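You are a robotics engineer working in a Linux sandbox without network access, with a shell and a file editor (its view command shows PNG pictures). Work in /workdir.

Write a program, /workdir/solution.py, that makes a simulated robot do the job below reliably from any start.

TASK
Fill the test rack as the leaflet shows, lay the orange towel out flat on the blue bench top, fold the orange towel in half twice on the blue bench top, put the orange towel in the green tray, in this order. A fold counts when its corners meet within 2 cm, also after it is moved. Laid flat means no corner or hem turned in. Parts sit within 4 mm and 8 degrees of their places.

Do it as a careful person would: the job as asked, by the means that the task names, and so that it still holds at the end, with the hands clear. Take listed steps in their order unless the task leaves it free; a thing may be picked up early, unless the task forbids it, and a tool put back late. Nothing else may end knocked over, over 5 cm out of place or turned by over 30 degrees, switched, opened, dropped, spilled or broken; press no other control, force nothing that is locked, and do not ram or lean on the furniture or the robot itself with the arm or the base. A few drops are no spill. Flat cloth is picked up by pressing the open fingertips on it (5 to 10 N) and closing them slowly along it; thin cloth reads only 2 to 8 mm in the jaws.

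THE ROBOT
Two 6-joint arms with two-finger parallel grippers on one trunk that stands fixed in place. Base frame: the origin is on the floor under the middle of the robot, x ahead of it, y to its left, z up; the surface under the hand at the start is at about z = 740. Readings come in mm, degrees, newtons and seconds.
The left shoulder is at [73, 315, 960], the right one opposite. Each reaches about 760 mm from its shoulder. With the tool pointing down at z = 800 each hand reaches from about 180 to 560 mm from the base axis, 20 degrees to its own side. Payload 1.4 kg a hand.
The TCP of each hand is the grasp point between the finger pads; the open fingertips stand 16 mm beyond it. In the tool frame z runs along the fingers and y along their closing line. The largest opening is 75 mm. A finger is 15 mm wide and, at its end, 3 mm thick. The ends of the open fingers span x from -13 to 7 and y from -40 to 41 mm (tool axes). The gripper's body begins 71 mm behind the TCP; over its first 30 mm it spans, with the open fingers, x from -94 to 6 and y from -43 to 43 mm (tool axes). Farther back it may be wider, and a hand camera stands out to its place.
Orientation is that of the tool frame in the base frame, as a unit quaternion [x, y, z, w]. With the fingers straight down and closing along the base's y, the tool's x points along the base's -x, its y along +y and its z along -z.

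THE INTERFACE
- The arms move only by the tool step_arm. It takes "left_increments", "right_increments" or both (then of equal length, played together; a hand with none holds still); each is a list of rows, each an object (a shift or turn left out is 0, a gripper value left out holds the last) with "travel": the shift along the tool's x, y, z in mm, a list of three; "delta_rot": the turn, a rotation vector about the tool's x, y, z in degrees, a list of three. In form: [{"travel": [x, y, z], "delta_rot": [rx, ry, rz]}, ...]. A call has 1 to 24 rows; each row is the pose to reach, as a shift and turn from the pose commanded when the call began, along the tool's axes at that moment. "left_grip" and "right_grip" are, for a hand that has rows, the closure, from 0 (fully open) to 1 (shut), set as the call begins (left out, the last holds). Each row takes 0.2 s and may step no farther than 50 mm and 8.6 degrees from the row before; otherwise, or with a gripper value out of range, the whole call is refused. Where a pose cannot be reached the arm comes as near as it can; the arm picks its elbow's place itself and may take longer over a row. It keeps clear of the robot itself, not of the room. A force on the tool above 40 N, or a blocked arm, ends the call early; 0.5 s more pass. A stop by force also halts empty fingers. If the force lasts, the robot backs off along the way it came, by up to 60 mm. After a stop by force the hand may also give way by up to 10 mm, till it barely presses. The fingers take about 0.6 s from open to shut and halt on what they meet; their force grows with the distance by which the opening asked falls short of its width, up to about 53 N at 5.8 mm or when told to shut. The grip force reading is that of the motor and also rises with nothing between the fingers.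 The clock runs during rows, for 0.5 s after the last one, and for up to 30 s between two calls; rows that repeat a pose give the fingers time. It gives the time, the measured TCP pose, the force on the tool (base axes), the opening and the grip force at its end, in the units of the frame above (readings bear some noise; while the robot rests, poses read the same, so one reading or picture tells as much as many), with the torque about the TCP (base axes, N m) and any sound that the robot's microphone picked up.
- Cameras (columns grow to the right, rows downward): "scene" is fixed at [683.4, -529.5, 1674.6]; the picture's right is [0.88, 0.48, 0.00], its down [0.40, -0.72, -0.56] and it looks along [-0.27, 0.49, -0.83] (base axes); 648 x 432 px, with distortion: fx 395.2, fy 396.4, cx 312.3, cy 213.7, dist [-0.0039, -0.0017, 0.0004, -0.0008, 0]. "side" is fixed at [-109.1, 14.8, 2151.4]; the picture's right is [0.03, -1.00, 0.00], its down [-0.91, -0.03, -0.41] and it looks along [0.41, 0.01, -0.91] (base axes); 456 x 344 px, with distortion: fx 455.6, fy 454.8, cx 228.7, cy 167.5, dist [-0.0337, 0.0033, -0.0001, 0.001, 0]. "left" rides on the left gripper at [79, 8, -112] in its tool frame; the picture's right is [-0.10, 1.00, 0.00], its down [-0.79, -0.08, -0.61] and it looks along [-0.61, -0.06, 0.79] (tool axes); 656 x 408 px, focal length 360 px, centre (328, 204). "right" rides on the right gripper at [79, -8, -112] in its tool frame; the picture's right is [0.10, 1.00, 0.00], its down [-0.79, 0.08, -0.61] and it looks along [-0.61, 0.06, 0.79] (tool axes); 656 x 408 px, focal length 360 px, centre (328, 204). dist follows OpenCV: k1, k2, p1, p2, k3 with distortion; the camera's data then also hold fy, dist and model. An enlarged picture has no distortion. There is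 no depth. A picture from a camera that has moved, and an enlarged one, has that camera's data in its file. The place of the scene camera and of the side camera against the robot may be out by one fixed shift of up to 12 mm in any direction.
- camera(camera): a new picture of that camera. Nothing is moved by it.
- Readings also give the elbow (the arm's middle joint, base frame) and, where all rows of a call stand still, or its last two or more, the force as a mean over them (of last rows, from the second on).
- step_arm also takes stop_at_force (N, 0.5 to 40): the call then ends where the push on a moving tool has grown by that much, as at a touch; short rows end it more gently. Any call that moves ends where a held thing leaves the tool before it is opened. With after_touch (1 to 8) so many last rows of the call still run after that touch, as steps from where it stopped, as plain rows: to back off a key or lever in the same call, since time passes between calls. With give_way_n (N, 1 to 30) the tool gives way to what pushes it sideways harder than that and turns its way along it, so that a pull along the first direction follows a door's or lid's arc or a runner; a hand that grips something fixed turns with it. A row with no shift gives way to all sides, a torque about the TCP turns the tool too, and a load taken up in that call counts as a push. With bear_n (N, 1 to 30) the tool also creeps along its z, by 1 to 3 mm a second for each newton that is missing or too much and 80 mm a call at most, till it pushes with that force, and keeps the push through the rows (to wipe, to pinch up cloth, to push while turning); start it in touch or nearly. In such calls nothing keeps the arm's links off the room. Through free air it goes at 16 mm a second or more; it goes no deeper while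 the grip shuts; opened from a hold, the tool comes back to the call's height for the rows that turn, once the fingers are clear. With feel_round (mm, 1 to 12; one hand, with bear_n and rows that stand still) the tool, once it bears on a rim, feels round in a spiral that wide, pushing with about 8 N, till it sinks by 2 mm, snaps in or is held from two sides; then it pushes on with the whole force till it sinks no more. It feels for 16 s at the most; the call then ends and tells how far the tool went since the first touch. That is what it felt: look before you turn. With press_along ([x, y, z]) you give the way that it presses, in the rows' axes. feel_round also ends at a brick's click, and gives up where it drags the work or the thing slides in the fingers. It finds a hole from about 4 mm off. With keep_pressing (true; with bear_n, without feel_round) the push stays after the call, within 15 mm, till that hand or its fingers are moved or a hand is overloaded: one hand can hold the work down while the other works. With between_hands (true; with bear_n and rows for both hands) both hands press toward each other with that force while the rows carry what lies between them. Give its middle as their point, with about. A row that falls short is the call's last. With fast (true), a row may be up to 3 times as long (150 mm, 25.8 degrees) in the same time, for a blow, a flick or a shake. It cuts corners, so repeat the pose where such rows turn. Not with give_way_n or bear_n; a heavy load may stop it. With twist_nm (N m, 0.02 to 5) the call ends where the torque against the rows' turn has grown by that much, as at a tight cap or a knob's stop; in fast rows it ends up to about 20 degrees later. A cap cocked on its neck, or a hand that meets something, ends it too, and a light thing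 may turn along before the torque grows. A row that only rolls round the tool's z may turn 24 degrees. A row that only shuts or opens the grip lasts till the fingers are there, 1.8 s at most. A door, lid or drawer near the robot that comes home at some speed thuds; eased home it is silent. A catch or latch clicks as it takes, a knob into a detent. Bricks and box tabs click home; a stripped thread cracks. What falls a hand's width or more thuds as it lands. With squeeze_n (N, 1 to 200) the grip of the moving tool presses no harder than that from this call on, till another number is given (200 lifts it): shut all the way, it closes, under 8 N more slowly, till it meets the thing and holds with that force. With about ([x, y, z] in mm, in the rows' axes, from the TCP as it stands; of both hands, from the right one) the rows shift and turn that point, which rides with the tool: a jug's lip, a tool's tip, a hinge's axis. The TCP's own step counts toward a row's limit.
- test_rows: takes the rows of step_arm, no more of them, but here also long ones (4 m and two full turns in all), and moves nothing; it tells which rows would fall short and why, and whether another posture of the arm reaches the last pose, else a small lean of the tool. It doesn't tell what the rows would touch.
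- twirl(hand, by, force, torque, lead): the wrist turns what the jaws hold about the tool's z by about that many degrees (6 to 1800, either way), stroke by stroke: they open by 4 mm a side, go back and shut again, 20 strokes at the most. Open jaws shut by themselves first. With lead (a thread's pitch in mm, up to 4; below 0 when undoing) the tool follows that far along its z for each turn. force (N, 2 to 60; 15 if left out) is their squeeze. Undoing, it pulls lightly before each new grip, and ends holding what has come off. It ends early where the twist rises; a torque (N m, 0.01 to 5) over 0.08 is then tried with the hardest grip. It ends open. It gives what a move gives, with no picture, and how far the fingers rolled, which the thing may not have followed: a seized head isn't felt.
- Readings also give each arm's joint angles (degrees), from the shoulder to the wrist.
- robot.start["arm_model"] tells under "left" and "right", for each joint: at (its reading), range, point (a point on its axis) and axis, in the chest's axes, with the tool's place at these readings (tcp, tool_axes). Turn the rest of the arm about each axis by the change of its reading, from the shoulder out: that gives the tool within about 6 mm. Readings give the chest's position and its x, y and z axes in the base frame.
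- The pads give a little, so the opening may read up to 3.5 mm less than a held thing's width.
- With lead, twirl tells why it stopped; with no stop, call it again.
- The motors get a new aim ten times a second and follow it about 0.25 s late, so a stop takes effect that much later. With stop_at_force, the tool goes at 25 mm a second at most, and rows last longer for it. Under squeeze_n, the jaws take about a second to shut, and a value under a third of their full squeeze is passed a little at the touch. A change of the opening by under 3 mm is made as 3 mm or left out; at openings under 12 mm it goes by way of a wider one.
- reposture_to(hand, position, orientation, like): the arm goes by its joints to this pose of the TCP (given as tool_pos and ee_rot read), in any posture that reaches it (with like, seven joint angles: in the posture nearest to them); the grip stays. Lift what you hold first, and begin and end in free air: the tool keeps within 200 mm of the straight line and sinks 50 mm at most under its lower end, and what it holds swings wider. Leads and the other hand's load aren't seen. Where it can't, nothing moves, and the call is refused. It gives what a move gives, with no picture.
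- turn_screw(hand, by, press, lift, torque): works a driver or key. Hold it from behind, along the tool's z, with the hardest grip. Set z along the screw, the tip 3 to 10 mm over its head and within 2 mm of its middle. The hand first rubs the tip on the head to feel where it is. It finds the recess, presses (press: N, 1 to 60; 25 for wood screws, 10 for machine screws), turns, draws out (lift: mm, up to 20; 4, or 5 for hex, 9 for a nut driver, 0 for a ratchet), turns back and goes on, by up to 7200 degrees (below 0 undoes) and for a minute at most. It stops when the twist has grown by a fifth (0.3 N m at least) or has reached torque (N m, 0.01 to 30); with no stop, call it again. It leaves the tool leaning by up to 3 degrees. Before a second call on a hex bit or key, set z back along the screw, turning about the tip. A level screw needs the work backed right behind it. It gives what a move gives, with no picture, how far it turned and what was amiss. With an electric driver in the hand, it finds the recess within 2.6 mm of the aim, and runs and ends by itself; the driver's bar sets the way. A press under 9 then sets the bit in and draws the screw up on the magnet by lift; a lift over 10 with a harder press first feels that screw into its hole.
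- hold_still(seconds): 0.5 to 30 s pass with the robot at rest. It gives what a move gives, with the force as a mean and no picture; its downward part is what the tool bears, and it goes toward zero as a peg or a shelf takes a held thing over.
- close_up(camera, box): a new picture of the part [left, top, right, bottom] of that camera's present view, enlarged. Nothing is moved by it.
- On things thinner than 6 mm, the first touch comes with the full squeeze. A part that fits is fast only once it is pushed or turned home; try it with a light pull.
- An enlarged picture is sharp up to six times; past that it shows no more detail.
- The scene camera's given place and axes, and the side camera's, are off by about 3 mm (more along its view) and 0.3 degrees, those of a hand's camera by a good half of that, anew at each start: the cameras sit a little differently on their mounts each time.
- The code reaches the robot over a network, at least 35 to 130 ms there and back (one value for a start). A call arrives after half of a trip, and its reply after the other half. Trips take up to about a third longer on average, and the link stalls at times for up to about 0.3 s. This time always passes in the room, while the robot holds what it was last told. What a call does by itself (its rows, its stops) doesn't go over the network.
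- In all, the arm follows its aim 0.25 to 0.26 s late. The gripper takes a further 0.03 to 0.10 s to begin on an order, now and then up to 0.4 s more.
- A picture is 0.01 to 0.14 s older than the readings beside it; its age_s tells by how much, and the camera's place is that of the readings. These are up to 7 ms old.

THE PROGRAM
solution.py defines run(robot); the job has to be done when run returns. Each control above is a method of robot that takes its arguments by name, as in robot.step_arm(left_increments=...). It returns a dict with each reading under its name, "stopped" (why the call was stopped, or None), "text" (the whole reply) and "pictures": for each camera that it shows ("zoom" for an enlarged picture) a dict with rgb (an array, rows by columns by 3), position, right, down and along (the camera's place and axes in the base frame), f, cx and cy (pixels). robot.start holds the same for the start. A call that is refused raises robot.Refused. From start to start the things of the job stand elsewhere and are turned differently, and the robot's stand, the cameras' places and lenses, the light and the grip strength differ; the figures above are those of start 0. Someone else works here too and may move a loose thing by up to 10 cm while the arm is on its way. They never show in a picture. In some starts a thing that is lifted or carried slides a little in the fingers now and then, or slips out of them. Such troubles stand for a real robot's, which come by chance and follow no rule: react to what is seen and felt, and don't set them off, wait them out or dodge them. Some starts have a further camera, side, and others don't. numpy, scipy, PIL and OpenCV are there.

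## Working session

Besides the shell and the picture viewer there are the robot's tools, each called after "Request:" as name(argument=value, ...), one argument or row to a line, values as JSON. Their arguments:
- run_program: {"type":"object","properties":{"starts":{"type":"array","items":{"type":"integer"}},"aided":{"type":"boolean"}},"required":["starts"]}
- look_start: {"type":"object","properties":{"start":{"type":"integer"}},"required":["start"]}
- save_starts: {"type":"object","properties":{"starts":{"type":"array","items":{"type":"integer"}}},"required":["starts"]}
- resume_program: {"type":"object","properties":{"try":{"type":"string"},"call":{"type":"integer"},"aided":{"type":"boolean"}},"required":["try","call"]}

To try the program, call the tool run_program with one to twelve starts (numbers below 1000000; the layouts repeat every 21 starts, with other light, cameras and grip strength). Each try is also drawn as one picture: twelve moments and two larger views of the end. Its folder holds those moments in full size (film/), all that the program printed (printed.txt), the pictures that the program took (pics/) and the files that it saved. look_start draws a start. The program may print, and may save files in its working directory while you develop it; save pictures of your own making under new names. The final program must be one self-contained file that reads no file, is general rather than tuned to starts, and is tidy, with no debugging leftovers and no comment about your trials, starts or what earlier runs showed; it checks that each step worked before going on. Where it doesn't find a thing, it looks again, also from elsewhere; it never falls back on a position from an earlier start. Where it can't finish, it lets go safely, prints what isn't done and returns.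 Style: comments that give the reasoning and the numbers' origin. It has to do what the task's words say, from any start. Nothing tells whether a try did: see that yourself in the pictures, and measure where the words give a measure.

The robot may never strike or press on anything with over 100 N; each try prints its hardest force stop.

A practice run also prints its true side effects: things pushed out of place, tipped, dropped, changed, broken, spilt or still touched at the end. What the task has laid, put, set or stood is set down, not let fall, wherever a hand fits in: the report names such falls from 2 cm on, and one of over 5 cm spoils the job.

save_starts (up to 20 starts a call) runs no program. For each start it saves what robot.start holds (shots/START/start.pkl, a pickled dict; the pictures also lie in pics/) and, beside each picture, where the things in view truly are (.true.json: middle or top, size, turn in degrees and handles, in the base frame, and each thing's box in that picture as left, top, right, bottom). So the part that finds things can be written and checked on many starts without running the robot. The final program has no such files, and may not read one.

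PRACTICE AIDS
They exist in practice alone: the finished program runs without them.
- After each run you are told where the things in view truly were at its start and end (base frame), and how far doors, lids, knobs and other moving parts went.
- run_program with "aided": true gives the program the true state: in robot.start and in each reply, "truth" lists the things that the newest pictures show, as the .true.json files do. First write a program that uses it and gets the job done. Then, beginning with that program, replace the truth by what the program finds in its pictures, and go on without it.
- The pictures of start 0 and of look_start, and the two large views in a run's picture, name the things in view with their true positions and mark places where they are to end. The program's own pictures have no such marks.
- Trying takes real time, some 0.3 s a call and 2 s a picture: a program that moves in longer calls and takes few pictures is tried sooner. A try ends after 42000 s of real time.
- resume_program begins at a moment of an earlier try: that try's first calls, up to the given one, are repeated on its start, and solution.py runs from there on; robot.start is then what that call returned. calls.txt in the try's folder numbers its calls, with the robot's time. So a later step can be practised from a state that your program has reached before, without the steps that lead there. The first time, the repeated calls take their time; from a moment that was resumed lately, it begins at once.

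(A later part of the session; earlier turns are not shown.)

```bash
cd /workdir/tools; python k1.py 041 | cut -c1-220; cd ..; grep -h -E "turning|lying" runs/041_start*/say.txt | cut -c1-200
```

```text
== 138
  strip T-B left [-10   5] right [-16   8] flat sides [278 397 275 398]
  fold2    x [ 1 -9 -1  8] y [-6 -1 12  1] z [ 3  9  9 23] cyc 16 max 18 [151.1 217.1]
  scooped  x [  1 -10  -1   6] y [-4  1 13 -1] z [ 3  9 10 24] cyc 15 max 17 
  scooped  x [ 1 -9 -1  4] y [-2  2 14 -3] z [ 3  9 10 24] cyc 18 max 18 
  shut     x [ 0 -9  0  4] y [-2  2 14 -2] z [ 3  9 10 24] cyc 17 max 17 [74.9, 10.9]
  tray     x [-5 -2  2  6] y [-8  3 10 -3] z [ 7 12 16 27] cyc 14 max 18 [158.2 225.4]
== 139
  strip T-B left [-7  3] right [-10   3] flat sides [273 394 276 389]
  fold2    x [ 14   9 -14 -10] y [ -3   0   8 -10] z [ 3  8  9 23] cyc 25 max 31 [164.9 217.2]
  scooped  x [ 14   9 -14 -10] y [ -3   0   8 -11] z [ 3  8  9 23] cyc 25 max 31 
  shut     x [ 14   9 -13 -10] y [ -4   0   9 -10] z [ 3  8 10 23] cyc 25 max 30 [74.6, 9.0]
  tray     x [  7   8  -8 -11] y [ -2   4   6 -17] z [ 7 12 17 29] cyc 24 max 28 [164. 238.]
== 140
  strip T-B left [-17   5] right [-6  2] flat sides [277 400 278 397]
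  fold2    x [  8  -8 -12  14] y [  -3    3   18 -104] z [ 3  7  9 26] cyc 125 max 125 [150.6 214.5]
  scooped  x [  8  -8 -14  23] y [  -3    3   17 -113] z [ 3  7 10 26] cyc 135 max 135 
  shut     x [  8  -8 -12  15] y [  -3    3   17 -115] z [ 3  7 10 26] cyc 135 max 135 [75.0, 10.9]
  tray     x [ 18   8  -8 -10] y [-4  4 10 -6] z [ 7  9 11 20] cyc 28 max 30 [165. 227.]
== 141
  strip T-B left [-11   2] right [-12   5] flat sides [276 390 259 381]
  fold2    x [14  2 -4 -2] y [-4 -3 17  3] z [ 3  8  6 19] cyc 21 max 27 [149.5 220.7]
  scooped  x [13  2 -4 -2] y [-1  0 18  0] z [ 3  8  6 19] cyc 20 max 26 
  shut     x [14  2 -2 -2] y [-2 -1 19  1] z [ 3  8  6 19] cyc 20 max 26 [74.9, 10.9]
  tray     x [32  2 -2 -2] y [  0   0   8 -10] z [ 7  7 11 18] cyc 36 max 36 [163. 217.]
== 142
  strip T-B left [-14   5] right [-9  7] flat sides [277 398 274 378]
  fold2    x [14  0 -6  0] y [-10  -4  10   4] z [ 3  6 13 21] cyc 20 max 28 [153. 221.]
  scooped  x [16  2 -4 -2] y [-5  0 15  0] z [ 3  6 14 22] cyc 19 max 28 
  shut     x [15  2 -3 -2] y [-8  0 14  0] z [ 3  6 14 22] cyc 19 max 28 [74.9, 11.0]
  tray     x [24  4 -5 -4] y [-2  3  6 -6] z [ 7  9 18 22] cyc 28 max 30 [160.9 228.4]
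== 143
  strip T-B left [-14   6] right [-7  6] flat sides [277 399 279 399]
  fold2    x [  0 -12   0  21] y [ -3   3  33 -98] z [ 3 10  3 25] cyc 132 max 132 [146.8 218.2]
  scooped  x [  1 -12  -1  25] y [  -3    3   33 -100] z [ 3 10  3 25] cyc 135 max 135 
  shut     x [  0 -13   1  17] y [  -3    4   32 -103] z [ 3 10  3 25] cyc 136 max 136 [74.8, 6.2]
  tray     x [ 3 -2  3 -5] y [-9 -3 26  2] z [ 7 14 42 34] cyc 29 max 35 [163.1 237.1]
== 144
  strip T-B left [ 7 28] right [-23  26] flat sides [279 399 277 398]
== 145
  strip T-B left [-15   5] right [-14   6] flat sides [278 398 278 399]
  fold2    x [  5 -10  -5   5] y [-6 -3 11  3] z [ 3  3 14 20] cyc 16 max 20 [154.3 223.7]
  scooped  x [ 7 -8 -4  3] y [-3  0 15  0] z [ 3  3 14 22] cyc 17 max 21 
  shut     x [ 6 -9 -3  3] y [-4  0 14  0] z [ 3  3 14 22] cyc 16 max 21 [74.9, 9.0]
  tray     x [ 0 -4  0  7] y [-5  6  7 -9] z [ 7 11 19 26] cyc 17 max 18 [155.8 223.8]
== 146
== 147
  strip T-B left [-15   5] right [-17   7] flat sides [267 334 278 389]
  fold2    x [ 6 -8 -6 10] y [-6 -3 15  3] z [ 3  5  8 19] cyc 20 max 25 [155. 217.]
  scooped  x [ 6 -8 -6  6] y [-4 -2 16  2] z [ 3  5  8 20] cyc 19 max 24 
  shut     x [ 7 -8 -5  5] y [-4  0 18  0] z [ 3  5  8 20] cyc 21 max 24 [75.0, 9.0]
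  tray     x [ 1 -1 -4  5] y [ -2   2   9 -10] z [ 7 12 17 25] cyc 21 max 21 [160.3 224.5]
== 148
  strip T-B left [-15   3] right [-11   6] flat sides [271 385 274 398]
  fold2    x [-18 -33  16  24] y [-16 -16  25  14] z [ 3 12  3 22] cyc 64 max 65 [183.6 222.3]
== 149
  strip T-B left [-9  5] right [-15   5] flat sides [271 386 271 397]
  fold2    x [ 8  0 -7  0] y [-3  1 12 -1] z [ 3  8 11 21] cyc 15 max 22 [152.1 222.9]
[201 409s] turning [356.4 -94. ] [356.8 -95.6] true [[374, 292, 743], [371, -105, 743], [355, -97, 751], [364, 297, 749]]
[207 423s] lying [366.  299.6] [373.5 274.5] true [[371, 266, 743], [383, 59, 844], [400, 30, 892], [361, 271, 749]]
[209 457s] turning [305.5  29.5] [304.4  30.8] true [[306, 421, 743], [312, 28, 743], [302, 31, 751], [299, 424, 749]]
[228 495s] turning [326.   11.2] [323.    7.7] true [[305, 400, 743], [324, 8, 743], [318, 12, 746], [299, 403, 749]]
[235 511s] lying [300.8 401.6] [301.5 376.5] true [[306, 374, 743], [331, 173, 833], [326, 140, 882], [300, 376, 749]]
[362 766s] turning [316.  -75.2] [313.5 -72.5] true [[327, 320, 743], [320, -75, 743], [314, -73, 748], [310, 325, 747]]
[369 782s] lying [310. 324.] [307.5 296.5] true [[324, 292, 743], [359, 65, 872], [361, 59, 885], [307, 297, 747]]
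[260 554s] turning [287.5 -98.5] [287.5 -98.5] true [[289, -100, 750], [299, 294, 751], [310, 292, 743], [301, -105, 743]]
[266 568s] lying [299.5 298.5] [295.5 274.5] true [[311, 36, 881], [296, 270, 751], [308, 269, 743], [323, 46, 852]]
[261 551s] turning [295.5 -98.5] [294.7 -98. ] true [[315, 291, 743], [306, -105, 743], [297, -98, 746], [301, 296, 748]]
[267 565s] lying [305.5 296.5] [299.5 276.5] true [[313, 269, 743], [324, 55, 844], [332, 36, 893], [299, 274, 748]]
[271 558s] turning [335.5 -94.5] [ 322.4 -100. ] true [[336, 293, 743], [330, -104, 743], [323, -98, 748], [322, 299, 750]]
[277 573s] lying [333.5 300.5] [329.5 274.5] true [[334, 266, 743], [366, 41, 865], [372, 32, 885], [320, 271, 750]]
[284 599s] turning [361.5 -96.5] [ 363.5 -100.5] true [[364, -101, 746], [364, 295, 743], [379, 290, 743], [378, -107, 743]]
[290 613s] lying [364.  297.2] [367.5 273. ] true [[406, 29, 883], [361, 270, 743], [375, 266, 743], [395, 50, 842]]
[219 435s] turning [312.4 -99.6] [310. -96.] true [[334, 294, 743], [328, -103, 744], [311, -96, 748], [319, 299, 744]]
[226 451s] lying [320.  295.6] [318.7 268. ] true [[327, 265, 743], [355, 57, 843], [371, 30, 884], [312, 268, 744]]
[339 728s] turning [406.6 -97.1] [405.5 -97. ] true [[425, 296, 743], [414, -102, 743], [403, -96, 752], [410, 299, 752]]
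[345 743s] lying [414.4 295.2] [439.5 270.5] true [[420, 270, 743], [432, 60, 843], [442, 29, 890], [406, 273, 752]]
[260 550s] turning [295.  -22.5] [293.5 -21. ] true [[294, -21, 749], [299, 375, 752], [308, 370, 745], [309, -26, 744]]
[267 565s] lying [307.  378.5] [297.5 348.5] true [[347, 109, 890], [296, 348, 752], [304, 344, 745], [340, 128, 847]]
```

```bash
cd /workdir; sed -n 1,195p src/70_cloth.py
```

```text
# ---------------------------------------------------------- seeing the towel

TOWEL = np.array([275.0, 395.0])    # its sides and its thickness, measured in pictures
LAYER = 5.0
FINE = 2.0
PLAN = grid((120, 960), (-640, 860), FINE)


def fine_cell_of(points):
    index = np.rint((points - PLAN[0, 0]) / FINE).astype(int)
    return tuple(np.clip(index, 0, np.array(PLAN.shape[:2]) - 1).T)


def rectangle_round(cells):
    """The pose of the smallest rectangle round some cells, with y along the
    longer side and pointing left, and the rectangle's sides."""
    middle, sides, yaw = cv2.minAreaRect(np.float32(cells))
    yaw = wrap(yaw + (90 if sides[0] > sides[1] else 0), 180)
    return (flat(middle), rot_z(yaw)), np.sort(sides) + FINE / 2


def box_corners(pose, sides):
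    """Near left, far left, far right and near right."""
    return placed(pose, flat(sides / 2 * [(-1, 1), (1, 1), (1, -1), (-1, -1)], 0))[:, :2]


class Outline:
    """The towel as seen from above: what a picture shows orange and none
    shows bare, on a map at half the height of so many layers."""

    def __init__(self, bench, layers=1):
        self.z = BENCH_Z + layers * LAYER / 2
        self.orange, self.bare, self.lines = np.zeros((3,) + PLAN.shape[:2], bool)
        self.on_top = ndimage.binary_erosion(bench.top)[cell_of(PLAN)]
        self.cells = self.border = np.zeros((0, 2))
        self.sure = np.zeros(0, bool)   # which points of the border have bare ground beside them

    def add(self, picture, in_the_open=False):
        """Take in a picture.  `in_the_open` says that nothing stands between
        its camera and the towel, so that shadows count as bare too."""
        note("outline")  # DEV
        points = flat(PLAN, self.z)
        pixels, seen = picture.project(points), picture.sees(points)
        orange = seen & (sample(picture.colours["orange"], pixels) > 0.5)
        self.orange |= orange
        # A hem that lies on the cloth is 8 to 15 % darker than its surroundings, the weave 3 % at most.
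        light = cv2.GaussianBlur(np.log(sample(picture.smooth[..., 0], pixels) + 4), (0, 0), 0.8)
        darker = cv2.morphologyEx(light, cv2.MORPH_BLACKHAT, cv2.getStructuringElement(cv2.MORPH_ELLIPSE, (9, 9)))
        self.lines |= (darker > 0.06) & ndimage.binary_erosion(ndimage.binary_closing(orange, iterations=2), iterations=3)
        bare = ~orange if in_the_open else sample(picture.colours["bench"] + picture.colours["green"], pixels) > 0.5
        self.bare |= seen & bare
        mask = ndimage.binary_closing(self.orange & ~self.bare & self.on_top, iterations=2)
        mask = ndimage.binary_fill_holes(largest_patch(ndimage.binary_opening(mask)))
        if mask.sum() > 100:
            border = max(cv2.findContours(np.uint8(mask), cv2.RETR_EXTERNAL, cv2.CHAIN_APPROX_NONE)[0], key=len)
            border = tuple(border[:, 0, ::-1].T)
            self.cells, self.border = PLAN[mask], PLAN[border]
            disc = np.float32(norm(grid((-30, 31), (-30, 31), FINE)) <= 30)
            self.covered = cv2.filter2D(np.float32(mask), -1, disc / disc.sum())[border]
            self.sure = ndimage.binary_dilation((self.bare | ~self.on_top) & ~mask, iterations=6)[border]
        return self

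    @property
    def share(self):
        """The share of the flat towel's area that it covers."""
        return len(self.cells) * FINE ** 2 / TOWEL.prod()

    def tips(self):
        """The points at which the outline comes to a tip, the sharpest first.
        At a true corner a quarter of the ground within 30 mm is covered."""
        covered = np.where(self.sure, self.covered, 1)
        return [self.border[k] for k in np.argsort(covered) if covered[k] < 0.4
                and k == np.where(norm(self.border - self.border[k]) < 25, covered, 1).argmin()]

    def tip(self, near):
        """The tip nearest a point, and the direction of its bisector into the towel."""
        tip = min(self.tips(), key=lambda tip: norm(tip - near), default=None)
        if tip is None or norm(tip - near) > 110:
            raise Trouble("the towel's corner is not where it was")
        inward = unit(self.cells[norm(self.cells - tip) < 45].mean(0) - tip)
        close = self.border[norm(self.border - tip) < 10]
        return close[close @ inward < (close @ inward).min() + FINE].mean(0), inward

    def hem_share(self, start, end, slack):
        """On what share of the way from one point to another a hem shows.  It
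        may be bowed, and pass the second point by `slack`."""
        edges = self.lines.copy()
        edges[fine_cell_of(self.border)] = True
        edges = ndimage.binary_dilation(edges, iterations=2)
        along, across = np.linspace(0.08, 0.8, 50)[:, None], unit(end - start)[::-1] * [1, -1]
        return max(edges[fine_cell_of(start + along * (end - start + miss * across)
                                      + 4 * along * (1 - along) * bow * across)].mean()
                   for miss in np.arange(-slack, slack + 1, 5) for bow in range(-24, 25, 4))

    def rectangle(self):
        return rectangle_round(self.border)

    def corners(self):
        """Its near left, far left, far right and near right tip."""
        return np.array([self.tip(corner)[0] for corner in box_corners(*self.rectangle())])


def see_towel(bench, hands, layers=1):
    """The towel's outline, from the fixed cameras and from as many views of
    these hands as it takes to have seen all of it from near, with bare ground
    all round it, except where the other hand holds it."""
    rig, outline, close = bench.rig, Outline(bench, layers), np.zeros(PLAN.shape[:2], bool)
    for camera in rig.fixed:
        outline.add(rig.look(camera))
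    used = {hand: np.zeros(len(viewpoints(hand)[0])) for hand in hands}
    searched = flat(CELLS[::12, ::12][bench.top[::12, ::12]])
    for _ in range(5):
        if len(outline.border):
            wanted = ~outline.sure | ~close[fine_cell_of(outline.border)]
            for hand in set(SIDE) - set(hands):
                wanted &= norm(outline.border - rig.arms[hand].goal[0][:2]) > 150
            if wanted.mean() < 0.08:
                break
            points, weights = flat(outline.border[::8]), np.where(wanted[::8], 1, 0.1)
        else:
            points, weights = searched, np.ones(len(searched))
        scores = {hand: bench.views(hand, points, 560, 45) @ weights / (1 + used[hand]) / (
            1 + norm(viewpoints(hand)[0] - rig.arms[hand].goal[0]) / 2000) for hand in hands}
        for hand in sorted(hands, key=lambda hand: -scores[hand].max()):
            if OTHER[hand] in hands:
                bench.park(OTHER[hand])
            best = bench.go_to_view(hand, scores[hand])
            if best is not None:
                used[hand] += norm(viewpoints(hand)[0] - viewpoints(hand)[0][best]) < 100
                picture = rig.look(hand)
                outline.add(picture)
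                close |= picture.sees(flat(PLAN))
                break
    if not len(outline.border):
        raise Trouble("the towel is not to be seen")
    bench.towel[:] = False
    bench.towel[cell_of(outline.cells)] = True
    return outline


def look_over(bench, layers=1):
    """The outline of the towel that lies free; both hands end parked."""
    outline = see_towel(bench, list(SIDE), layers)
    for hand in SIDE:
        bench.park(hand)
    return outline


def find_tray(picture):
    """The tray's pose, or None if the picture does not show enough of it.  Its ground plan is green
    at the height of its rim and at that of its floor; the towel may part it into pieces."""
    def plan(z, *colours):
        points = flat(PLAN, z)
        return picture.sees(points) & (sample(sum(picture.colours[c] for c in colours), picture.project(points)) > 0.5)

    covered = plan(TRAY_TOP - 1, "green", "orange") & plan(BENCH_Z + 1, "green", "orange")
    pieces = ndimage.label(ndimage.binary_dilation(covered, iterations=7))[0] * (covered & plan(TRAY_TOP - 1, "green"))
    if pieces.any():
        pose, sides = rectangle_round(PLAN[pieces == np.bincount(pieces[pieces > 0]).argmax()])
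        say("tray", pose[0], heading(pose[1][:, 0]), sides)  # DEV
        if (abs(sides + 5 - 2 * TRAY_HALF) < 10).all():     # its rounded edges take 5 mm
            return pose
    return None


def see_tray(bench):
    """Measure where the tray stands; it is looked for where it was, then all over the right
    half.  The green bottle must not be taken for a part of it.  Says whether it was found."""
    bench.park("left")
    around = box_corners(bench.tray[0], 2 * TRAY_HALF + 50)
    for points in (around, CELLS[::12, ::12][(bench.top & (CELLS[..., 1] < 100))[::12, ::12]]):
        for picture in bench.scan("right", flat(np.repeat(points, 3, axis=0)), 700, 40, 3):
            note("tray")  # DEV
            pose = find_tray(bench.without_items(picture, bench.rack, 1.5))
            if pose is not None:
                bench.tray = pose, TRAY_HALF, 10
                return True
    return False


# -------------------------------------------------------- handling the towel

PRESS = 7.5         # the middle of the brief's 5 to 10 N
FINGER_END = np.array([2.0, 0, 16])


def touching(spot, axes):
    """The pose at which the fingertips are at a spot."""
    return spot - axes @ FINGER_END, axes


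def fingertips_of(pose):
    return placed(pose, FINGER_END)
```

```bash
cd /workdir; cat src/90_run.py; cat exp/t6.py; cat exp/q1.py; cat tools/c12.py
```

```text
# ------------------------------------------------------------------ the job

# Each step with its check; a step starts from the towel's outline and returns the new one.
TOWEL_STEPS = [("laying the towel flat", spread_towel, lambda bench, outline: lies_flat(outline)),
               ("the first fold", fold_lengthwise, is_strip),
               ("the second fold", fold_across, is_packet),
               ("putting the towel in the tray", move_packet, is_in_tray)]


def do_towel(bench, undone):
    """Go through the towel's steps.  One that fails is repeated if the towel still
    lies as it did before; otherwise the towel is laid out anew."""
    see_tray(bench)
    place, outline = work_place(bench), look_over(bench)
    say("place", place)  # DEV
    done = repeats = 0
    while done < len(TOWEL_STEPS):
        undone[:] = [name for name, _, _ in TOWEL_STEPS[done:]]
        if not in_time(bench):
            raise Trouble("the time is up")
        name, step, check = TOWEL_STEPS[done]
        DEV.update(mid=place + 60 * UP, **choose(done))  # DEV
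        say("STEP", name, DEV["shift"], DEV["skew"], DEV["short"])  # DEV
        try:
            outline = step(bench, place, outline)
            report_step(bench, outline, done, place)  # DEV
            if not check(bench, outline):
                raise Trouble(f"{name} has not worked")
            done, repeats = done + 1, 0
        except Trouble as trouble:
            print(f"Trying again: {trouble}.")
            say("TROUBLE", trouble)  # DEV
            put_down(bench, place)
            outline, repeats = look_over(bench, 2 ** max(done - 1, 0)), repeats + 1
            if done and (repeats > 3 or not TOWEL_STEPS[done - 1][2](bench, outline)):
                done = repeats = 0
    undone.clear()


def run(robot):
    bench, undone = Bench(Rig(robot)), ["filling the rack"] + [name for name, _, _ in TOWEL_STEPS]
    DEV.update(rig=bench.rig, t0=time.time(), bench=bench)  # DEV
    try:
        bench.get_ready()
        say("rack", bench.rack[0], *[arm.errors for arm in bench.rig.arms.values()])  # DEV
        fill_rack(bench)
        undone.pop(0)
        keep("racked")  # DEV
        do_towel(bench, undone)
        undone.append("checking the rack")
        bench.review_rack()
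        if len(bench.racked) < len(STEPS):
            fill_rack(bench)
        undone.clear()
    except Trouble as trouble:
        print(f"Giving up: {trouble}.  Not done: {', '.join(undone)}.")
        say("GIVE UP", trouble)  # DEV
        with contextlib.suppress(Trouble):
            free_hands(bench)
    for hand in SIDE:
        with contextlib.suppress(Trouble):
            bench.park(hand)
    say("END", undone)  # DEV
    return bench  # DEV

import os, random
R = random.Random(os.urandom(4)); DEV.update(limit=6600, shift=3, skew=14, short=68, across=67, tilt=36)
def choose(done): return {}
def nose(bench, lying, facing, tag):
    p = bench.rig.look('left'); note('own-' + tag); G = placed((flat(lying), facing), flat(grid((50, 91), (-280, -150), 0.5), 15))
    o = sample(p.colours['orange'], p.project(G)) > 0.5; arm = bench.rig.arms['left']
    say('NOSE', tag, round(float(np.median(280 - 0.5 * o.argmax(1))), 1), 'tip', (fingertips_of(arm.pose) - flat(lying)) @ facing, arm.width, np.int32((corners() - flat(lying)) @ facing).tolist())
def corners(): return np.array(tw()['own_corners'])
def stack():
    "corners bottom to top, from their mean; distances"
    c = corners(); c = c[np.argsort(c[:, 2])]; d = norm(c[:, None, :2] - c[:, :2]); o = corners()[:, :2]
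    return 'stack', np.int32(c - [*c[:, :2].mean(0), 740]).tolist(), 'cyc', np.int32(norm(o - np.roll(o, -1, 0))), 'max', round(d.max())
def pairs():
    c = corners(); out = []
    for a, b in ((0, 3), (1, 2)):
        lo, hi = sorted((c[a], c[b]), key=lambda p: p[2]); out.append(np.int32(hi - lo).tolist())
    return 'top-bottom', out
def report(bench, o, tag):
    r, sides = o.rectangle(); note('look-' + tag); snap(tag); c = corners()
    say('RECT', tag, r[0][:2], round(heading(r[1][:, 0])), sides, 'area', round(o.share, 3), 'open', tw()['lies_open'], *(('true', np.int32(norm(c - np.roll(c, -1, 0)))) if tag == 'flat' else pairs() if tag == 'fold1' else stack()))
def peek(bench, hand, point, yaws, tag):
    for yaw in yaws:
        for lean in (0, 10, 20, 28):
            pose = shifted(touching(flat(point), tool_axes(yaw, lean)), 0); pose = shifted(pose, -70 * pose[1][:, 2] + 20 * UP)
            if bench.rig.arms[hand].reaches(pose, 2) and bench.room(hand, pose) > 10:
                bench.travel(hand, pose, 75); bench.rig.look(hand); note('peek-' + tag); bench.park(hand); return
def report_step(bench, o, done, place):
    tag = ['flat', 'fold1', 'fold2', 'tray'][done]
    DEV['done'] = (done + 1) % 4
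    if done: report(bench, o, tag)
    keep(tag, o=o, place=place, lying=DEV.get('lying'))
    if done == 2: peek(bench, 'left', box_corners(*o.rectangle())[0], [-45, -20], tag)
def late(): return time.time() - DEV['t0'] > DEV['limit'] + 2200 * (DEV.get('done', 0) > 0)
def in_time(bench): return not late()
job = main
def main(robot):
    bench = job(robot)
    while not late() and len(bench.racked) == len(STEPS):
        try: do_towel(bench, [])
        except Exception as t: say('TROUBLE', t if isinstance(t, Trouble) else traceback.format_exc()[-600:]); put_down(bench, work_place(bench))
DEV.update(limit=4200)
def late(): return time.time() - DEV['t0'] > DEV['limit'] + 1300 * (DEV.get('done', 0) > 0)
def job(robot):
    bench = quick(robot); DEV.update(bench=bench); keep('racked'); return bench
from rp import *
# kinematic dry run of do_towel with synthetic outlines: c12.py LAYOUTS
from fake import Fake
import traceback,os,u
os.makedirs('/tmp/fake',exist_ok=True)
V=os.environ.get('V')
for s in map(int,sys.argv[1:]):
    os.chdir('/workdir'); S,L,rig,P,pic,r=state(f'009_start{s}'); b=S.Bench(rig); b.rack=(r,S.rot_z(0))
    n=int(re.findall(r'\[(\d+) \d+s\] items',open(f'runs/009_start{s}/say.txt').read())[0]); os.chdir('/tmp/fake')
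    for p in P:
        if p['n']<=n and p['data']['f']<600: b.note_furniture(pic(p))
    b.place_leaflet(); tray=(S.flat(r+[185,-20,0]),np.eye(3)); b.tray=(tray,S.TRAY_HALF,10); S.see_tray=lambda b:tray; S.truth=lambda n:0
    place=S.work_place(b); print('==',s,place,tray[0],'leaflet',b.leaflet[0][0])
    b.racked={hole:S.Item(kind,(S.flat(hole,-22),np.eye(3))) for kind,hole in S.STEPS}
    S.note=lambda *a,**k:None
    o0=S.Outline(b).add(pic([p for p in P if p['cam']=='scene'][0]))
    f=Fake(s,S); rig.robot=f; S.ncalls=lambda:0; S.tw=lambda:dict(own_corners=np.zeros((4,3)),lies_open=0)
    S.keep=S.report=S.report_step=lambda *a,**k:None
    for h in S.SIDE: rig.jump(h,S.PARKED[h])
    S.holds_cloth=lambda a:True; cur=[o0.border]; real=S.Outline.add
    class Pic:
        def project(s,p): return np.stack(np.meshgrid(np.arange(p.shape[1]),np.arange(p.shape[0])),-1).astype(float)
        def sees(s,p): return np.ones(p.shape[:2],bool)
    def add(self,_,in_the_open=False):
        m=cv2.fillPoly(np.zeros(S.PLAN.shape[:2],np.float32),[np.int32((np.array(cur[0])[:,:2]-S.PLAN[0,0])[:,::-1]/2)],1); p=Pic(); p.colours=dict(orange=m,bench=1-m,green=0*m); p.smooth=np.ones(m.shape+(3,),np.float32); return real(self,p)
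    S.Outline.add=add; rig.look=lambda *a:Pic()
    def show(tag): print('  ',tag,[(np.int32(S.fingertips_of(a.goal)).tolist(),round(np.degrees(np.arccos(min(1,-a.goal[1][2,2])))),round(S.yaw_of(a.goal))) for a in rig.arms.values() if S.norm(a.goal[0]-S.PARKED[a.hand][0])>40],round(S.arms_apart({h:a.goal for h,a in rig.arms.items()})),[round(b.room(h,a.goal,0)) for h,a in rig.arms.items()],round(f.t))
    def rect(c,a,d,yaw=0): return c[:2]+(np.array([(-1,-1),(1,-1),(1,1),(-1,1)])*[a/2,d/2])@S.rot_z(yaw)[:2,:2].T
    stage=[0]; mode=['']; done=[0]; tr=[0]
    def say(*a):
        w=a[0].split()[0]
        if w=='STEP': w={'lay':'LAY','fir':'FOLD1','sec':'FOLD2','put':'MOVE'}[[k for k in('lay','fir','sec','put') if k in a[1]][0]]
        if w in('FOLD1','FOLD2','MOVE','OPEN','REFINE','SMOOTH'): mode[0]=w; stage[0]=0
        if w in('TROUBLE',) or V and w in('FOLD1','FOLD2','MOVE','OPEN','REFINE','tips','SMOOTH'): print(*a)
        if w=='drag': print('   drag',[(x[0][0],np.int32(x[1]).tolist()) for x in a[1]]); show('')
        if w=='tip': show('fold2 end')
        if w=='TROUBLE':
            tr[0]+=1
            if 'beyond the left' in str(a[1]): done[0]+=1
            else: raise SystemExit
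    S.say=say
    rp=S.pinch
    def pinch(bench,poses,*a,**k):
        out=rp(bench,poses,*a,**k)
        for h in poses: f.w[h]=9 if mode[0] in('FOLD2','MOVE') else 4
        rig.arms[h].width=f.w[h]
        if mode[0] in('FOLD1','FOLD2','MOVE'): show(mode[0]+' pinch')
        return out
    S.pinch=pinch
    def snap(tag):
        if tag=='shut' or tag in('laid',) and (V or mode[0] in('FOLD1','MOVE')) or V and tag=='hang': show(tag)
        l,rr=[S.fingertips_of(a.goal)[:2] for a in rig.arms.values()]
        if tag=='smoothed':
            stage[0]+=1
            if stage[0]==2: cur[0]=rect(place,275,395)
        if tag=="hook": cur[0]=rect(l+[30,0],155,208)
        if tag=='laid':
            stage[0]+=1
            if mode[0]=='OPEN' and done[0]: done[0]=0; cur[0]=rect(place,200,300)
            elif mode[0]=='OPEN' and stage[0]==1: cur[0]=l+np.array([(0,20),(70,-330),(0,-440),(-70,-330)])
            elif mode[0]=='OPEN' and stage[0]==2: cur[0]=l+np.array([(0,20),(0,-450),(-210,-290),(0,-10)])
            elif mode[0]=='OPEN': cur[0]=rect(place,245,365)
            elif mode[0]=='REFINE': cur[0]=rect(place,275,395)
            elif mode[0]=='FOLD1': cur[0]=rect(np.array([l[0]-55,(l[1]+rr[1])/2]),152,400)
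            elif mode[0]=='MOVE': cur[0]=rect(rr+[20,75],155,208)
    S.snap=snap; S.nose=lambda b,l,f,t: show('fold2 '+t) if t=='pull2' else None; S.DEV.update(bench=b,t0=time.time(),limit=1e9)
    try: S.do_towel(b,[]); print('  DONE',round(f.t))
    except (Exception,SystemExit): print(traceback.format_exc()[-700:])
```

```bash
cd /workdir; sed -n 195,220p src/70_cloth.py; sed -n 240,261p src/70_cloth.py; sed -n 300,400p src/70_cloth.py; cat src/80_towel.py
```

```text
def give(hand, pose, force):
    """How far the soft arm must be sent past a contact to press with a force.
    It yields 1 mm for each newton at 325 mm from its shoulder."""
    return force * max(norm(pose[0][:2] - shoulder(hand)[:2]) / 325, 0.9) ** 2


def yaw_of(pose):
    return heading(np.cross(pose[1][:, 1], UP))


def leaning(bench, hand, pose):
    """The pose, leaned along the arm (or, failing that, also turned in line with it)
    by as little as brings it within reach and keeps the hand's body off the leaflet."""
    spot = fingertips_of(pose)
    out, gap = unit(flat(spot - shoulder(hand), 0)), min(12, bench.leaflet_distance(spot) - 15)
    for turned in np.linspace(0, wrap(heading(out) - yaw_of(pose)), 21):
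        for lean in sorted(range(-30, 91, 2), key=abs):
            leaned = touching(spot, turn(lean * np.cross(out, UP)) @ rot_z(turned) @ pose[1])
            if (bench.rig.arms[hand].reaches(leaned, 1)
                    and bench.leaflet_distance(placed(leaned, hand_points(0))).min() > gap):
                return leaned
    raise Trouble(f"the {hand} hand can't reach {spot.round()}")


def carry(bench, *stations, step=40.0, **options):
        pose = touching(spot, tool_axes(turned, lean))
        touches = pose, shifted(pose, drag)
        needed = [shifted(touch, -give(hand, touch, PRESS) * UP) for touch in touches] + [look_from(pose)]
        if (all(arm.reaches(end, 2) for end in needed) and bench.room(hand, look_from(pose)) > 5
                and all(bench.room(hand, touch, opening) > 5 for touch in touches)):
            return pose
    return None


def look_from(pose):
    """From here the camera sees 50 mm all round the spot, past the open fingers."""
    return shifted(pose, -100 * pose[1][:, 2])


def look_at_spot(bench, hand, pose, layers=1):
    """The towel's outline as a hand sees it from just before it touches.  What
    is left of the hand's errors is then the same in the look and the touch."""
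    bench.travel(hand, look_from(pose), MAX_OPENING)
    return Outline(bench, layers).add(bench.rig.look(hand), in_the_open=True)


def press(bench, poses, force, **options):


def pinch_corner(bench, hand, outline, near, turned=0, tries=((34, 56), (42, 56), (42, 72))):
    """Pinch the towel's corner that lies near a point, trying pairs of inset and opening.  Closing
    across the bisector folds the tip into the jaws, so that no flap hangs beside them."""
    arm = bench.rig.arms[hand]
    for inset, opening in tries:
        for looks in range(4):
            near, inward = outline.tip(near)
            pose = plan_touch(bench, hand, flat(near + inset * inward, BENCH_Z + LAYER), heading(inward) + turned, opening)
            if pose is None:
                raise Trouble(f"the {hand} hand can't get at the towel's corner")
            if looks and norm(look_from(pose)[0] - arm.goal[0]) < 40 and norm(turn_of(pose[1] @ arm.goal[1].T)) < 45:
                break
            outline = look_at_spot(bench, hand, pose)
        note("pinch", hand=hand, tip=near, inward=inward, pose=pose, opening=opening)  # DEV
        own = norm(np.array(tw()["own_corners"])[:, :2] - near)  # DEV
        caught = pinch(bench, {hand: pose}, opening)
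        say("pinch", hand, "corner", own.argmin(), round(own.min()), "inset", inset, "open", opening, "in", round(heading(inward)), "yaw", round(yaw_of(pose)), "lean", round(np.degrees(np.arccos(min(1, -pose[1][2, 2])))), "w", arm.width, bool(caught))  # DEV
        if caught:
            return
    raise Trouble(f"the {hand} hand does not catch the towel's corner")


def tighten(bench, longest):
    """Move the hands apart until the cloth between them holds them back;
    returns the gap between their fingertips."""
    arms = bench.rig.arms
    while True:
        sent, gap = (np.subtract(*(fingertips_of(getattr(arm, name)) for arm in arms.values())) for name in ("goal", "pose"))
        say("  tighten", round(norm(sent)), round(norm(gap)))  # DEV
        if norm(sent) - norm(gap) > 14 or norm(gap) > longest:
            return norm(gap)
        carry(bench, {hand: shifted(arm.goal, 12 * SIDE[hand] * unit(sent)) for hand, arm in arms.items()}, free=False)
        check_pinch(bench.rig, SIDE)


def behind(pose, way, back, height):
    """The pose moved back against the way, with its fingertips at a height."""
    return touching(flat(fingertips_of(pose) - back * way, BENCH_Z + height), pose[1])


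def hang(bench, ends, way, length, run, step=40.0):
    """Lift the towel, which reaches `length` below the hands, clear of the
    bench, at the place from where it will be drawn along `way` to the `ends`."""
    start = {hand: behind(pose, way, run, length + 30) for hand, pose in ends.items()}
    risen = {hand: blend(bench.rig.arms[hand].goal, pose, 0.3) for hand, pose in start.items()}
    carry(bench, {hand: behind(pose, way, 0, length) for hand, pose in risen.items()}, start, step=step, free=False)
    check_pinch(bench.rig, ends)


def draw_out(bench, ends, way, length, run):
    """Lower the hanging towel and draw it along `way`, so that it trails behind
    the hands.  They sink slowly at first: slack would let the hem turn under."""
    def station(pose, part):
        low = fingertips_of(pose)[2] - BENCH_Z
        return behind(pose, way, (run - 30) * (1 - part), length - (length - low) * part * (0.35 + 0.65 * part))

    snap("hang")  # DEV
    parts = np.linspace(0, 1, int(np.hypot(run, length) / 22))
    carry(bench, *({hand: station(pose, part) for hand, pose in ends.items()} for part in parts), step=30, free=False)
    check_pinch(bench.rig, ends)
    snap("laid")  # DEV


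def let_go(bench, hands, opening=MAX_OPENING):
    """Open the jaws and draw the fingers back along themselves."""
    rig = bench.rig
    rig.grip(hands, opening, 2, squeeze_n=200)
    back = {hand: shifted(rig.arms[hand].goal, -45 * rig.arms[hand].goal[1][:, 2]) for hand in hands}
    carry(bench, back, {hand: shifted(pose, 50 * UP) for hand, pose in back.items()}, step=25, free=False)


def put_down(bench, place):
    """After trouble: lay down what the hands still hold, about the work place,
    and park them.  Returns the spots at which they were."""
    rig = bench.rig
    for hand, arm in rig.arms.items():
        if arm.astray:
            with contextlib.suppress(Trouble):
                rig.jump(hand, shifted(arm.pose, 10 * UP))
    ends = {}
    for hand, arm in rig.arms.items():
        spot = fingertips_of(arm.goal)
        if holds_cloth(arm) and spot[2] > BENCH_Z + 60:
            ends[hand] = held_at(np.clip(spot, place - [60, 170, 0], place + [80, 250, 0]), 30, yaw_of(arm.goal))
    if ends:
        with contextlib.suppress(Trouble):
            carry(bench, {hand: (at_height(pose[0], rig.arms[hand].goal[0][2]), pose[1]) for hand, pose in ends.items()},
                  ends, step=30, free=False)
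    spots = [fingertips_of(arm.goal) for arm in rig.arms.values()]
    for hand, arm in rig.arms.items():
        with contextlib.suppress(Trouble):
            rig.grip([hand], MAX_OPENING, 2, squeeze_n=200)
            carry(bench, {hand: (at_height(arm.goal[0], max(arm.goal[0][2], BENCH_Z + 130)), arm.goal[1])}, free=False)
    for hand in SIDE:
        with contextlib.suppress(Trouble):
            bench.travel(hand, PARKED[hand])
    return spots


# ---------------------------------------------------------- spreading it out

X, Y = np.eye(3)[:2]
TIME_LIMIT = 2400.0     # three times what the job takes if nothing goes wrong
THICK = 6.5     # one layer reads up to 5.5 mm in the jaws, two 7 or more


def in_time(bench):
    return bench.rig.reply["time"] < TIME_LIMIT


def work_place(bench):
    """The middle of a free patch of the bench that both hands reach well."""
    reach = np.max([norm(CELLS + TOWEL / 2 * [1, SIDE[hand]] - shoulder(hand)[:2]) for hand in SIDE], 0)
    score = -0.1 * reach - np.maximum(reach - 635, 0)                   # 635 takes 36 degrees of lean
    score[CELLS[..., 0] - TOWEL[0] / 2 < CHEST[1, 0] + 95] = -np.inf    # room for the hands' cameras
    points = flat(CELLS, BENCH_Z + 10)
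    # The hands need most room beside the tall things.
    for distance, wanted in ((CELL * ndimage.distance_transform_edt(bench.top), 35), (bench.leaflet_distance(points), 70),
                             (bench.tray_distance(points), 25), (box_distance(placed(inverse(bench.rack), points), RACK_BOX), 60)):
        gap = ndimage.minimum_filter(distance, np.int32(TOWEL / CELL) + 1)
        score += np.minimum(gap, wanted) + 20 * np.minimum(gap, 10)
    return flat(CELLS.reshape(-1, 2)[score.argmax()])


def held_at(point, height, yaw):
    return touching(flat(point, BENCH_Z + height), tool_axes(yaw))


def abreast(middle, gap, height, yaw):
    """Poses of both hands beside a point; the yaw is that of the right one."""
    return {hand: held_at(middle + side * gap / 2 * Y, height, -side * yaw) for hand, side in SIDE.items()}


def near_any(point, places):
    return any(norm(point - place[:2]) < 75 for place in places)


def take_tip(bench, outline, worn):
    """Pinch one layer at a tip of the heap with the left hand, and say whether
    that worked.  Tips at which it has failed before come last."""
    def reached(tip):
        tip, inward = outline.tip(tip)
        return plan_touch(bench, "left", flat(tip + 34 * inward, BENCH_Z + LAYER), heading(inward), 56) is not None

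    tips = list(itertools.islice(filter(reached, outline.tips()), 3))
    for tip in sorted(tips, key=lambda tip: (near_any(tip, worn), tip[0] - tip[1])):
        with contextlib.suppress(Trouble):
            for tries in (((34, 56), (42, 56), (42, 72)), ((30, 44), (30, 50))):    # narrower jaws catch less
                pinch_corner(bench, "left", outline, tip, tries=tries)
                if bench.rig.arms["left"].width < THICK:
                    return True
                let_go(bench, ["left"])
    return False


def take_anywhere(bench, outline, worn):
    """Pinch the heap near one of its ends, its top layer alone if that can be
    done; returns the hand that holds it."""
    spots = [spot for spot in outline.cells[::40] if norm(outline.border - spot).min() > 22]
    spots.sort(key=lambda spot: 100 * near_any(spot, worn) - norm(spot - outline.cells.mean(0)))
    for hand in SIDE:
        bench.park(OTHER[hand])
        poses = (plan_touch(bench, hand, flat(spot, BENCH_Z + 2 * LAYER), heading(spot - shoulder(hand)[:2]), 66)
                 for spot in spots if norm(spot - shoulder(hand)[:2]) < 600)
        for opening, pose in zip((44, 54, 66), itertools.islice(filter(None, poses), 0, None, 4)):
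            bench.travel(hand, look_from(pose), MAX_OPENING)
            if pinch(bench, {hand: pose}, opening):
                return hand
    raise Trouble("neither hand gets hold of the towel")


def open_up(bench, place, outline, worn):
    """Take hold of the two corners of a long side.

    Hung by one corner, its lowest point is the opposite one.  Stretched between
    the two, it hangs in two flaps that end in the other corners."""
    left, right = bench.rig.arms.values()
    bench.park("right")
    by_tip = take_tip(bench, outline, worn)
    if not by_tip and take_anywhere(bench, outline, worn) == "right":
        ends = {"right": held_at(place, 40, 30)}
        hang(bench, ends, Y, 300, 110)
        draw_out(bench, ends, Y, 300, 110)
        raise Trouble("the towel lay beyond the left hand's reach")
    length = norm(TOWEL) - 25 if by_tip else TOWEL[1] - 25
    beyond = 110 + 0.4 * max(place[1] - 75, 0)      # how far right it starts, for the right hand to reach its end
    ends = {"left": held_at(place + [-20, length - beyond, 0], 25, -30)}
    hang(bench, ends, Y, length, length + 30)
    draw_out(bench, ends, Y, length, length + 30)
    if not by_tip:
        raise Trouble("no corner of the towel lay free")
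    outline = see_towel(bench, ["right"])
    distances = norm(outline.border - fingertips_of(left.pose)[:2])
    say("cone", round(distances.max()))  # DEV
    if distances.max() < 300:
        raise Trouble("the towel has not unfolded as it hung")
    pinch_corner(bench, "right", outline, outline.border[distances.argmax()])
    gap = norm(fingertips_of(left.goal) - fingertips_of(right.goal))
    middle = place + [TOWEL[0] / 2 - 20, 35, 0]
    hang(bench, abreast(middle, max(gap - 20, 260), 25, 60), X, 225, 270)
    gap = tighten(bench, norm(TOWEL) - 45)
    draw_out(bench, abreast(middle, gap, 25, 60), X, 225, 270)
    let_go(bench, ["right"])
    # Only the upper flap's corner will do; the upper flap would hang over the other's hem.
    outline, held = see_towel(bench, ["right"]), fingertips_of(left.pose)[:2]
    tips = [tip for tip in outline.tips() if tip[0] < held[0] - 70 and abs(norm(tip - held) - TOWEL[1] + 45) < 70]
    shares = [outline.hem_share(tip, held, 50) for tip in tips]
    say("tips", [(np.int32(tip).tolist(), round(norm(tip - held)), round(float(outline.hem_share(tip, held, 50)), 2)) for tip in outline.tips()])  # DEV
    if max(shares, default=0) < 0.75:
        raise Trouble("the hem that lies open ends at neither hand")
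    pinch_corner(bench, "right", outline, tips[np.argmax(shares)])
    if right.width > THICK:
        raise Trouble("the right hand has caught both flaps")


def open_hem(outline, last_way):
    """The left and right corner of the best long hem that lies open across the
    robot's front, and the way from the towel to it; None if there is none.
    The hem that was held last still has its pleats, so the other one is better."""
    best = np.inf, None
    for right, left in itertools.permutations(outline.tips()[:6], 2):
        short = TOWEL[1] - norm(left - right)
        if left[1] - right[1] > 250 and -25 < short < 45 and outline.hem_share(left, right, 0) > 0.85:
            way = X * np.sign((left + right)[0] / 2 - outline.cells[:, 0].mean())
            creases = sum((norm(PLAN[outline.lines] - corner) < 70).sum() for corner in (left, right))
            cost = abs(short) + 0.1 * creases + 40 * (way @ last_way > 0)
            say("  hem", left, right, round(short), creases, round(cost))  # DEV
            if cost < best[0]:
                best = cost, ({"left": left, "right": right}, way)
    return best[1]


def take_hem(bench, outline, corners, way):
    for hand in SIDE:
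        pinch_corner(bench, hand, outline, corners[hand], 180 * (way[0] > 0))
        if outline.share < 0.7 and bench.rig.arms[hand].width > THICK:
            raise Trouble(f"the {hand} hand has caught more than a corner")


def lay_flat(bench, place, way):
    """Lay the towel by the corners of a long side, which end up ahead on the
    way.  Let go 40 mm up, they open out as they sink; lower, their pleats stay."""
    middle, length, yaw = place + (TOWEL[0] / 2 - 35) * way, TOWEL[0] - 25, -45 * way[0]
    hang(bench, abreast(middle, TOWEL[1] - 115, 40, yaw), way, length, length + 40)
    gap = tighten(bench, TOWEL[1] - 20)
    say("lay", round(gap))  # DEV
    draw_out(bench, abreast(middle, gap + 4, 40, yaw), way, length, length + 40)
    let_go(bench, list(SIDE), 60)


def smooth_hem(bench, outline, corners, goals):
    """Press shut fingers on each of a long hem's corners and slide them to their
    goals, as far as these are within reach.  Unlike a pinch, it leaves no pleat."""
    rig, poses, drags = bench.rig, {}, {}
    for hand, near, goal in zip(SIDE, corners, goals):
        view = outline
        for looks in range(2):
            near, inward = view.tip(near)
            spot = flat(near + 22 * inward, BENCH_Z + LAYER)
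            for part in (1, 0.6, 0.3):
                drags[hand] = flat(part * (goal - near), 0)
                poses[hand] = plan_touch(bench, hand, spot, heading(spot - shoulder(hand)), 0, drags[hand])
                if poses[hand] is not None:
                    break
            else:
                raise Trouble(f"the {hand} hand can't get at the towel's corner")
            if not looks:
                view = look_at_spot(bench, hand, poses[hand])
    before = np.array(tw()["own_corners"])  # DEV
    press(bench, poses, PRESS, left_grip=1, right_grip=1)
    start = {hand: arm.pose[0] for hand, arm in rig.arms.items()}  # DEV
    carry(bench, {hand: shifted(arm.goal, drags[hand]) for hand, arm in rig.arms.items()}, step=10, free=False)
    say("drag", [(hand, drags[hand][:2], arm.pose[0] - start[hand], arm.force) for hand, arm in rig.arms.items()])  # DEV
    carry(bench, {hand: shifted(arm.pose, 60 * UP) for hand, arm in rig.arms.items()}, step=30, free=False)
    snap("smoothed")  # DEV
    say("  moved", np.int32(np.array(tw()["own_corners"]) - before)[:, :2].tolist())  # DEV


def smooth(bench, place, outline):
    """Pull the ridges out of a towel that lies open: by the far hem, then the near one.
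    Each corner is sent some 15 mm too far, since the soft arms trail as they drag."""
    corners = outline.corners()
    sides = outline.rectangle()[0][0][1] + (TOWEL[1] / 2 + 15) * np.array([1, -1])
    far = max(place[0] + TOWEL[0] / 2 + 20, corners[1:3, 0].max() + 15)
    near = max(far - TOWEL[0] - 35, place[0] - TOWEL[0] / 2 - 25)
    for x, hem in ((far, corners[[1, 2]]), (near, corners[[0, 3]])):
        smooth_hem(bench, outline, hem, np.stack([[x, x], sides], 1))


def shortfalls(outline):
    """By how much the left, far, right and near side are shorter than the
    towel's; all of their length if it has not four corners."""
    with contextlib.suppress(Trouble):
        corners = outline.corners()
        say("sides", round(outline.share, 3), np.tile(TOWEL, 2) - norm(corners - np.roll(corners, -1, axis=0)))  # DEV
        return np.tile(TOWEL, 2) - norm(corners - np.roll(corners, -1, axis=0))
    return np.tile(TOWEL, 2)


def lies_open(outline):
    """Whether no more than ridges seem to keep it from lying flat."""
    short = shortfalls(outline)
    return outline.share > 0.75 and short.min() > -20 and short.max() < 125


def lies_flat(outline, lenient=True):
    """Whether it covers its full area and all four sides have their full
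    length, short of what low waves and the rounding of the tips take."""
    share, short = (0.95, [22, 32]) if lenient else (0.975, [16, 20])
    return outline.share > share and (abs(shortfalls(outline)) < np.tile(short, 2)).all()


def spread_towel(bench, place, outline):
    """Lay the towel out until it lies flat; returns its outline.  A lay that nearly
    worked is smoothed, or repeated by a hem; otherwise it starts again from a corner."""
    way, worn, hems_left, smoothings_left = 0 * X, [], 0, 1
    DEV["done"] = 0  # DEV
    while in_time(bench):
        before = outline.share
        smoothing = smoothings_left and lies_open(outline)
        hem = open_hem(outline, way) if hems_left and not smoothing else None
        say("SMOOTH" if smoothing else "REFINE" if hem else "OPEN", hem[1] if hem else "")  # DEV
        try:
            if smoothing:
                smoothings_left -= 1
                smooth(bench, place, outline)
            else:
                smoothings_left = 2
                if hem:
                    way, hems_left = hem[1], hems_left - 1
                    take_hem(bench, outline, *hem)
                else:
                    way, hems_left = 0 * X, 3
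                    open_up(bench, place, outline, worn)
                    way, hems_left = -X, 2
                lay_flat(bench, place, way)
                worn = []
        except Trouble as trouble:
            print(f"Trying again: {trouble}.")
            say("TROUBLE", trouble)  # DEV
            worn = put_down(bench, place)
        outline = look_over(bench)
        report(bench, outline, "flat")  # DEV
        if smoothing and outline.share < before + 0.015:
            smoothings_left = 0
        if hem and outline.share < 0.7:
            hems_left = 0
        if lies_flat(outline, lenient=not smoothings_left):
            return outline
    raise Trouble("the towel does not come to lie flat")
```

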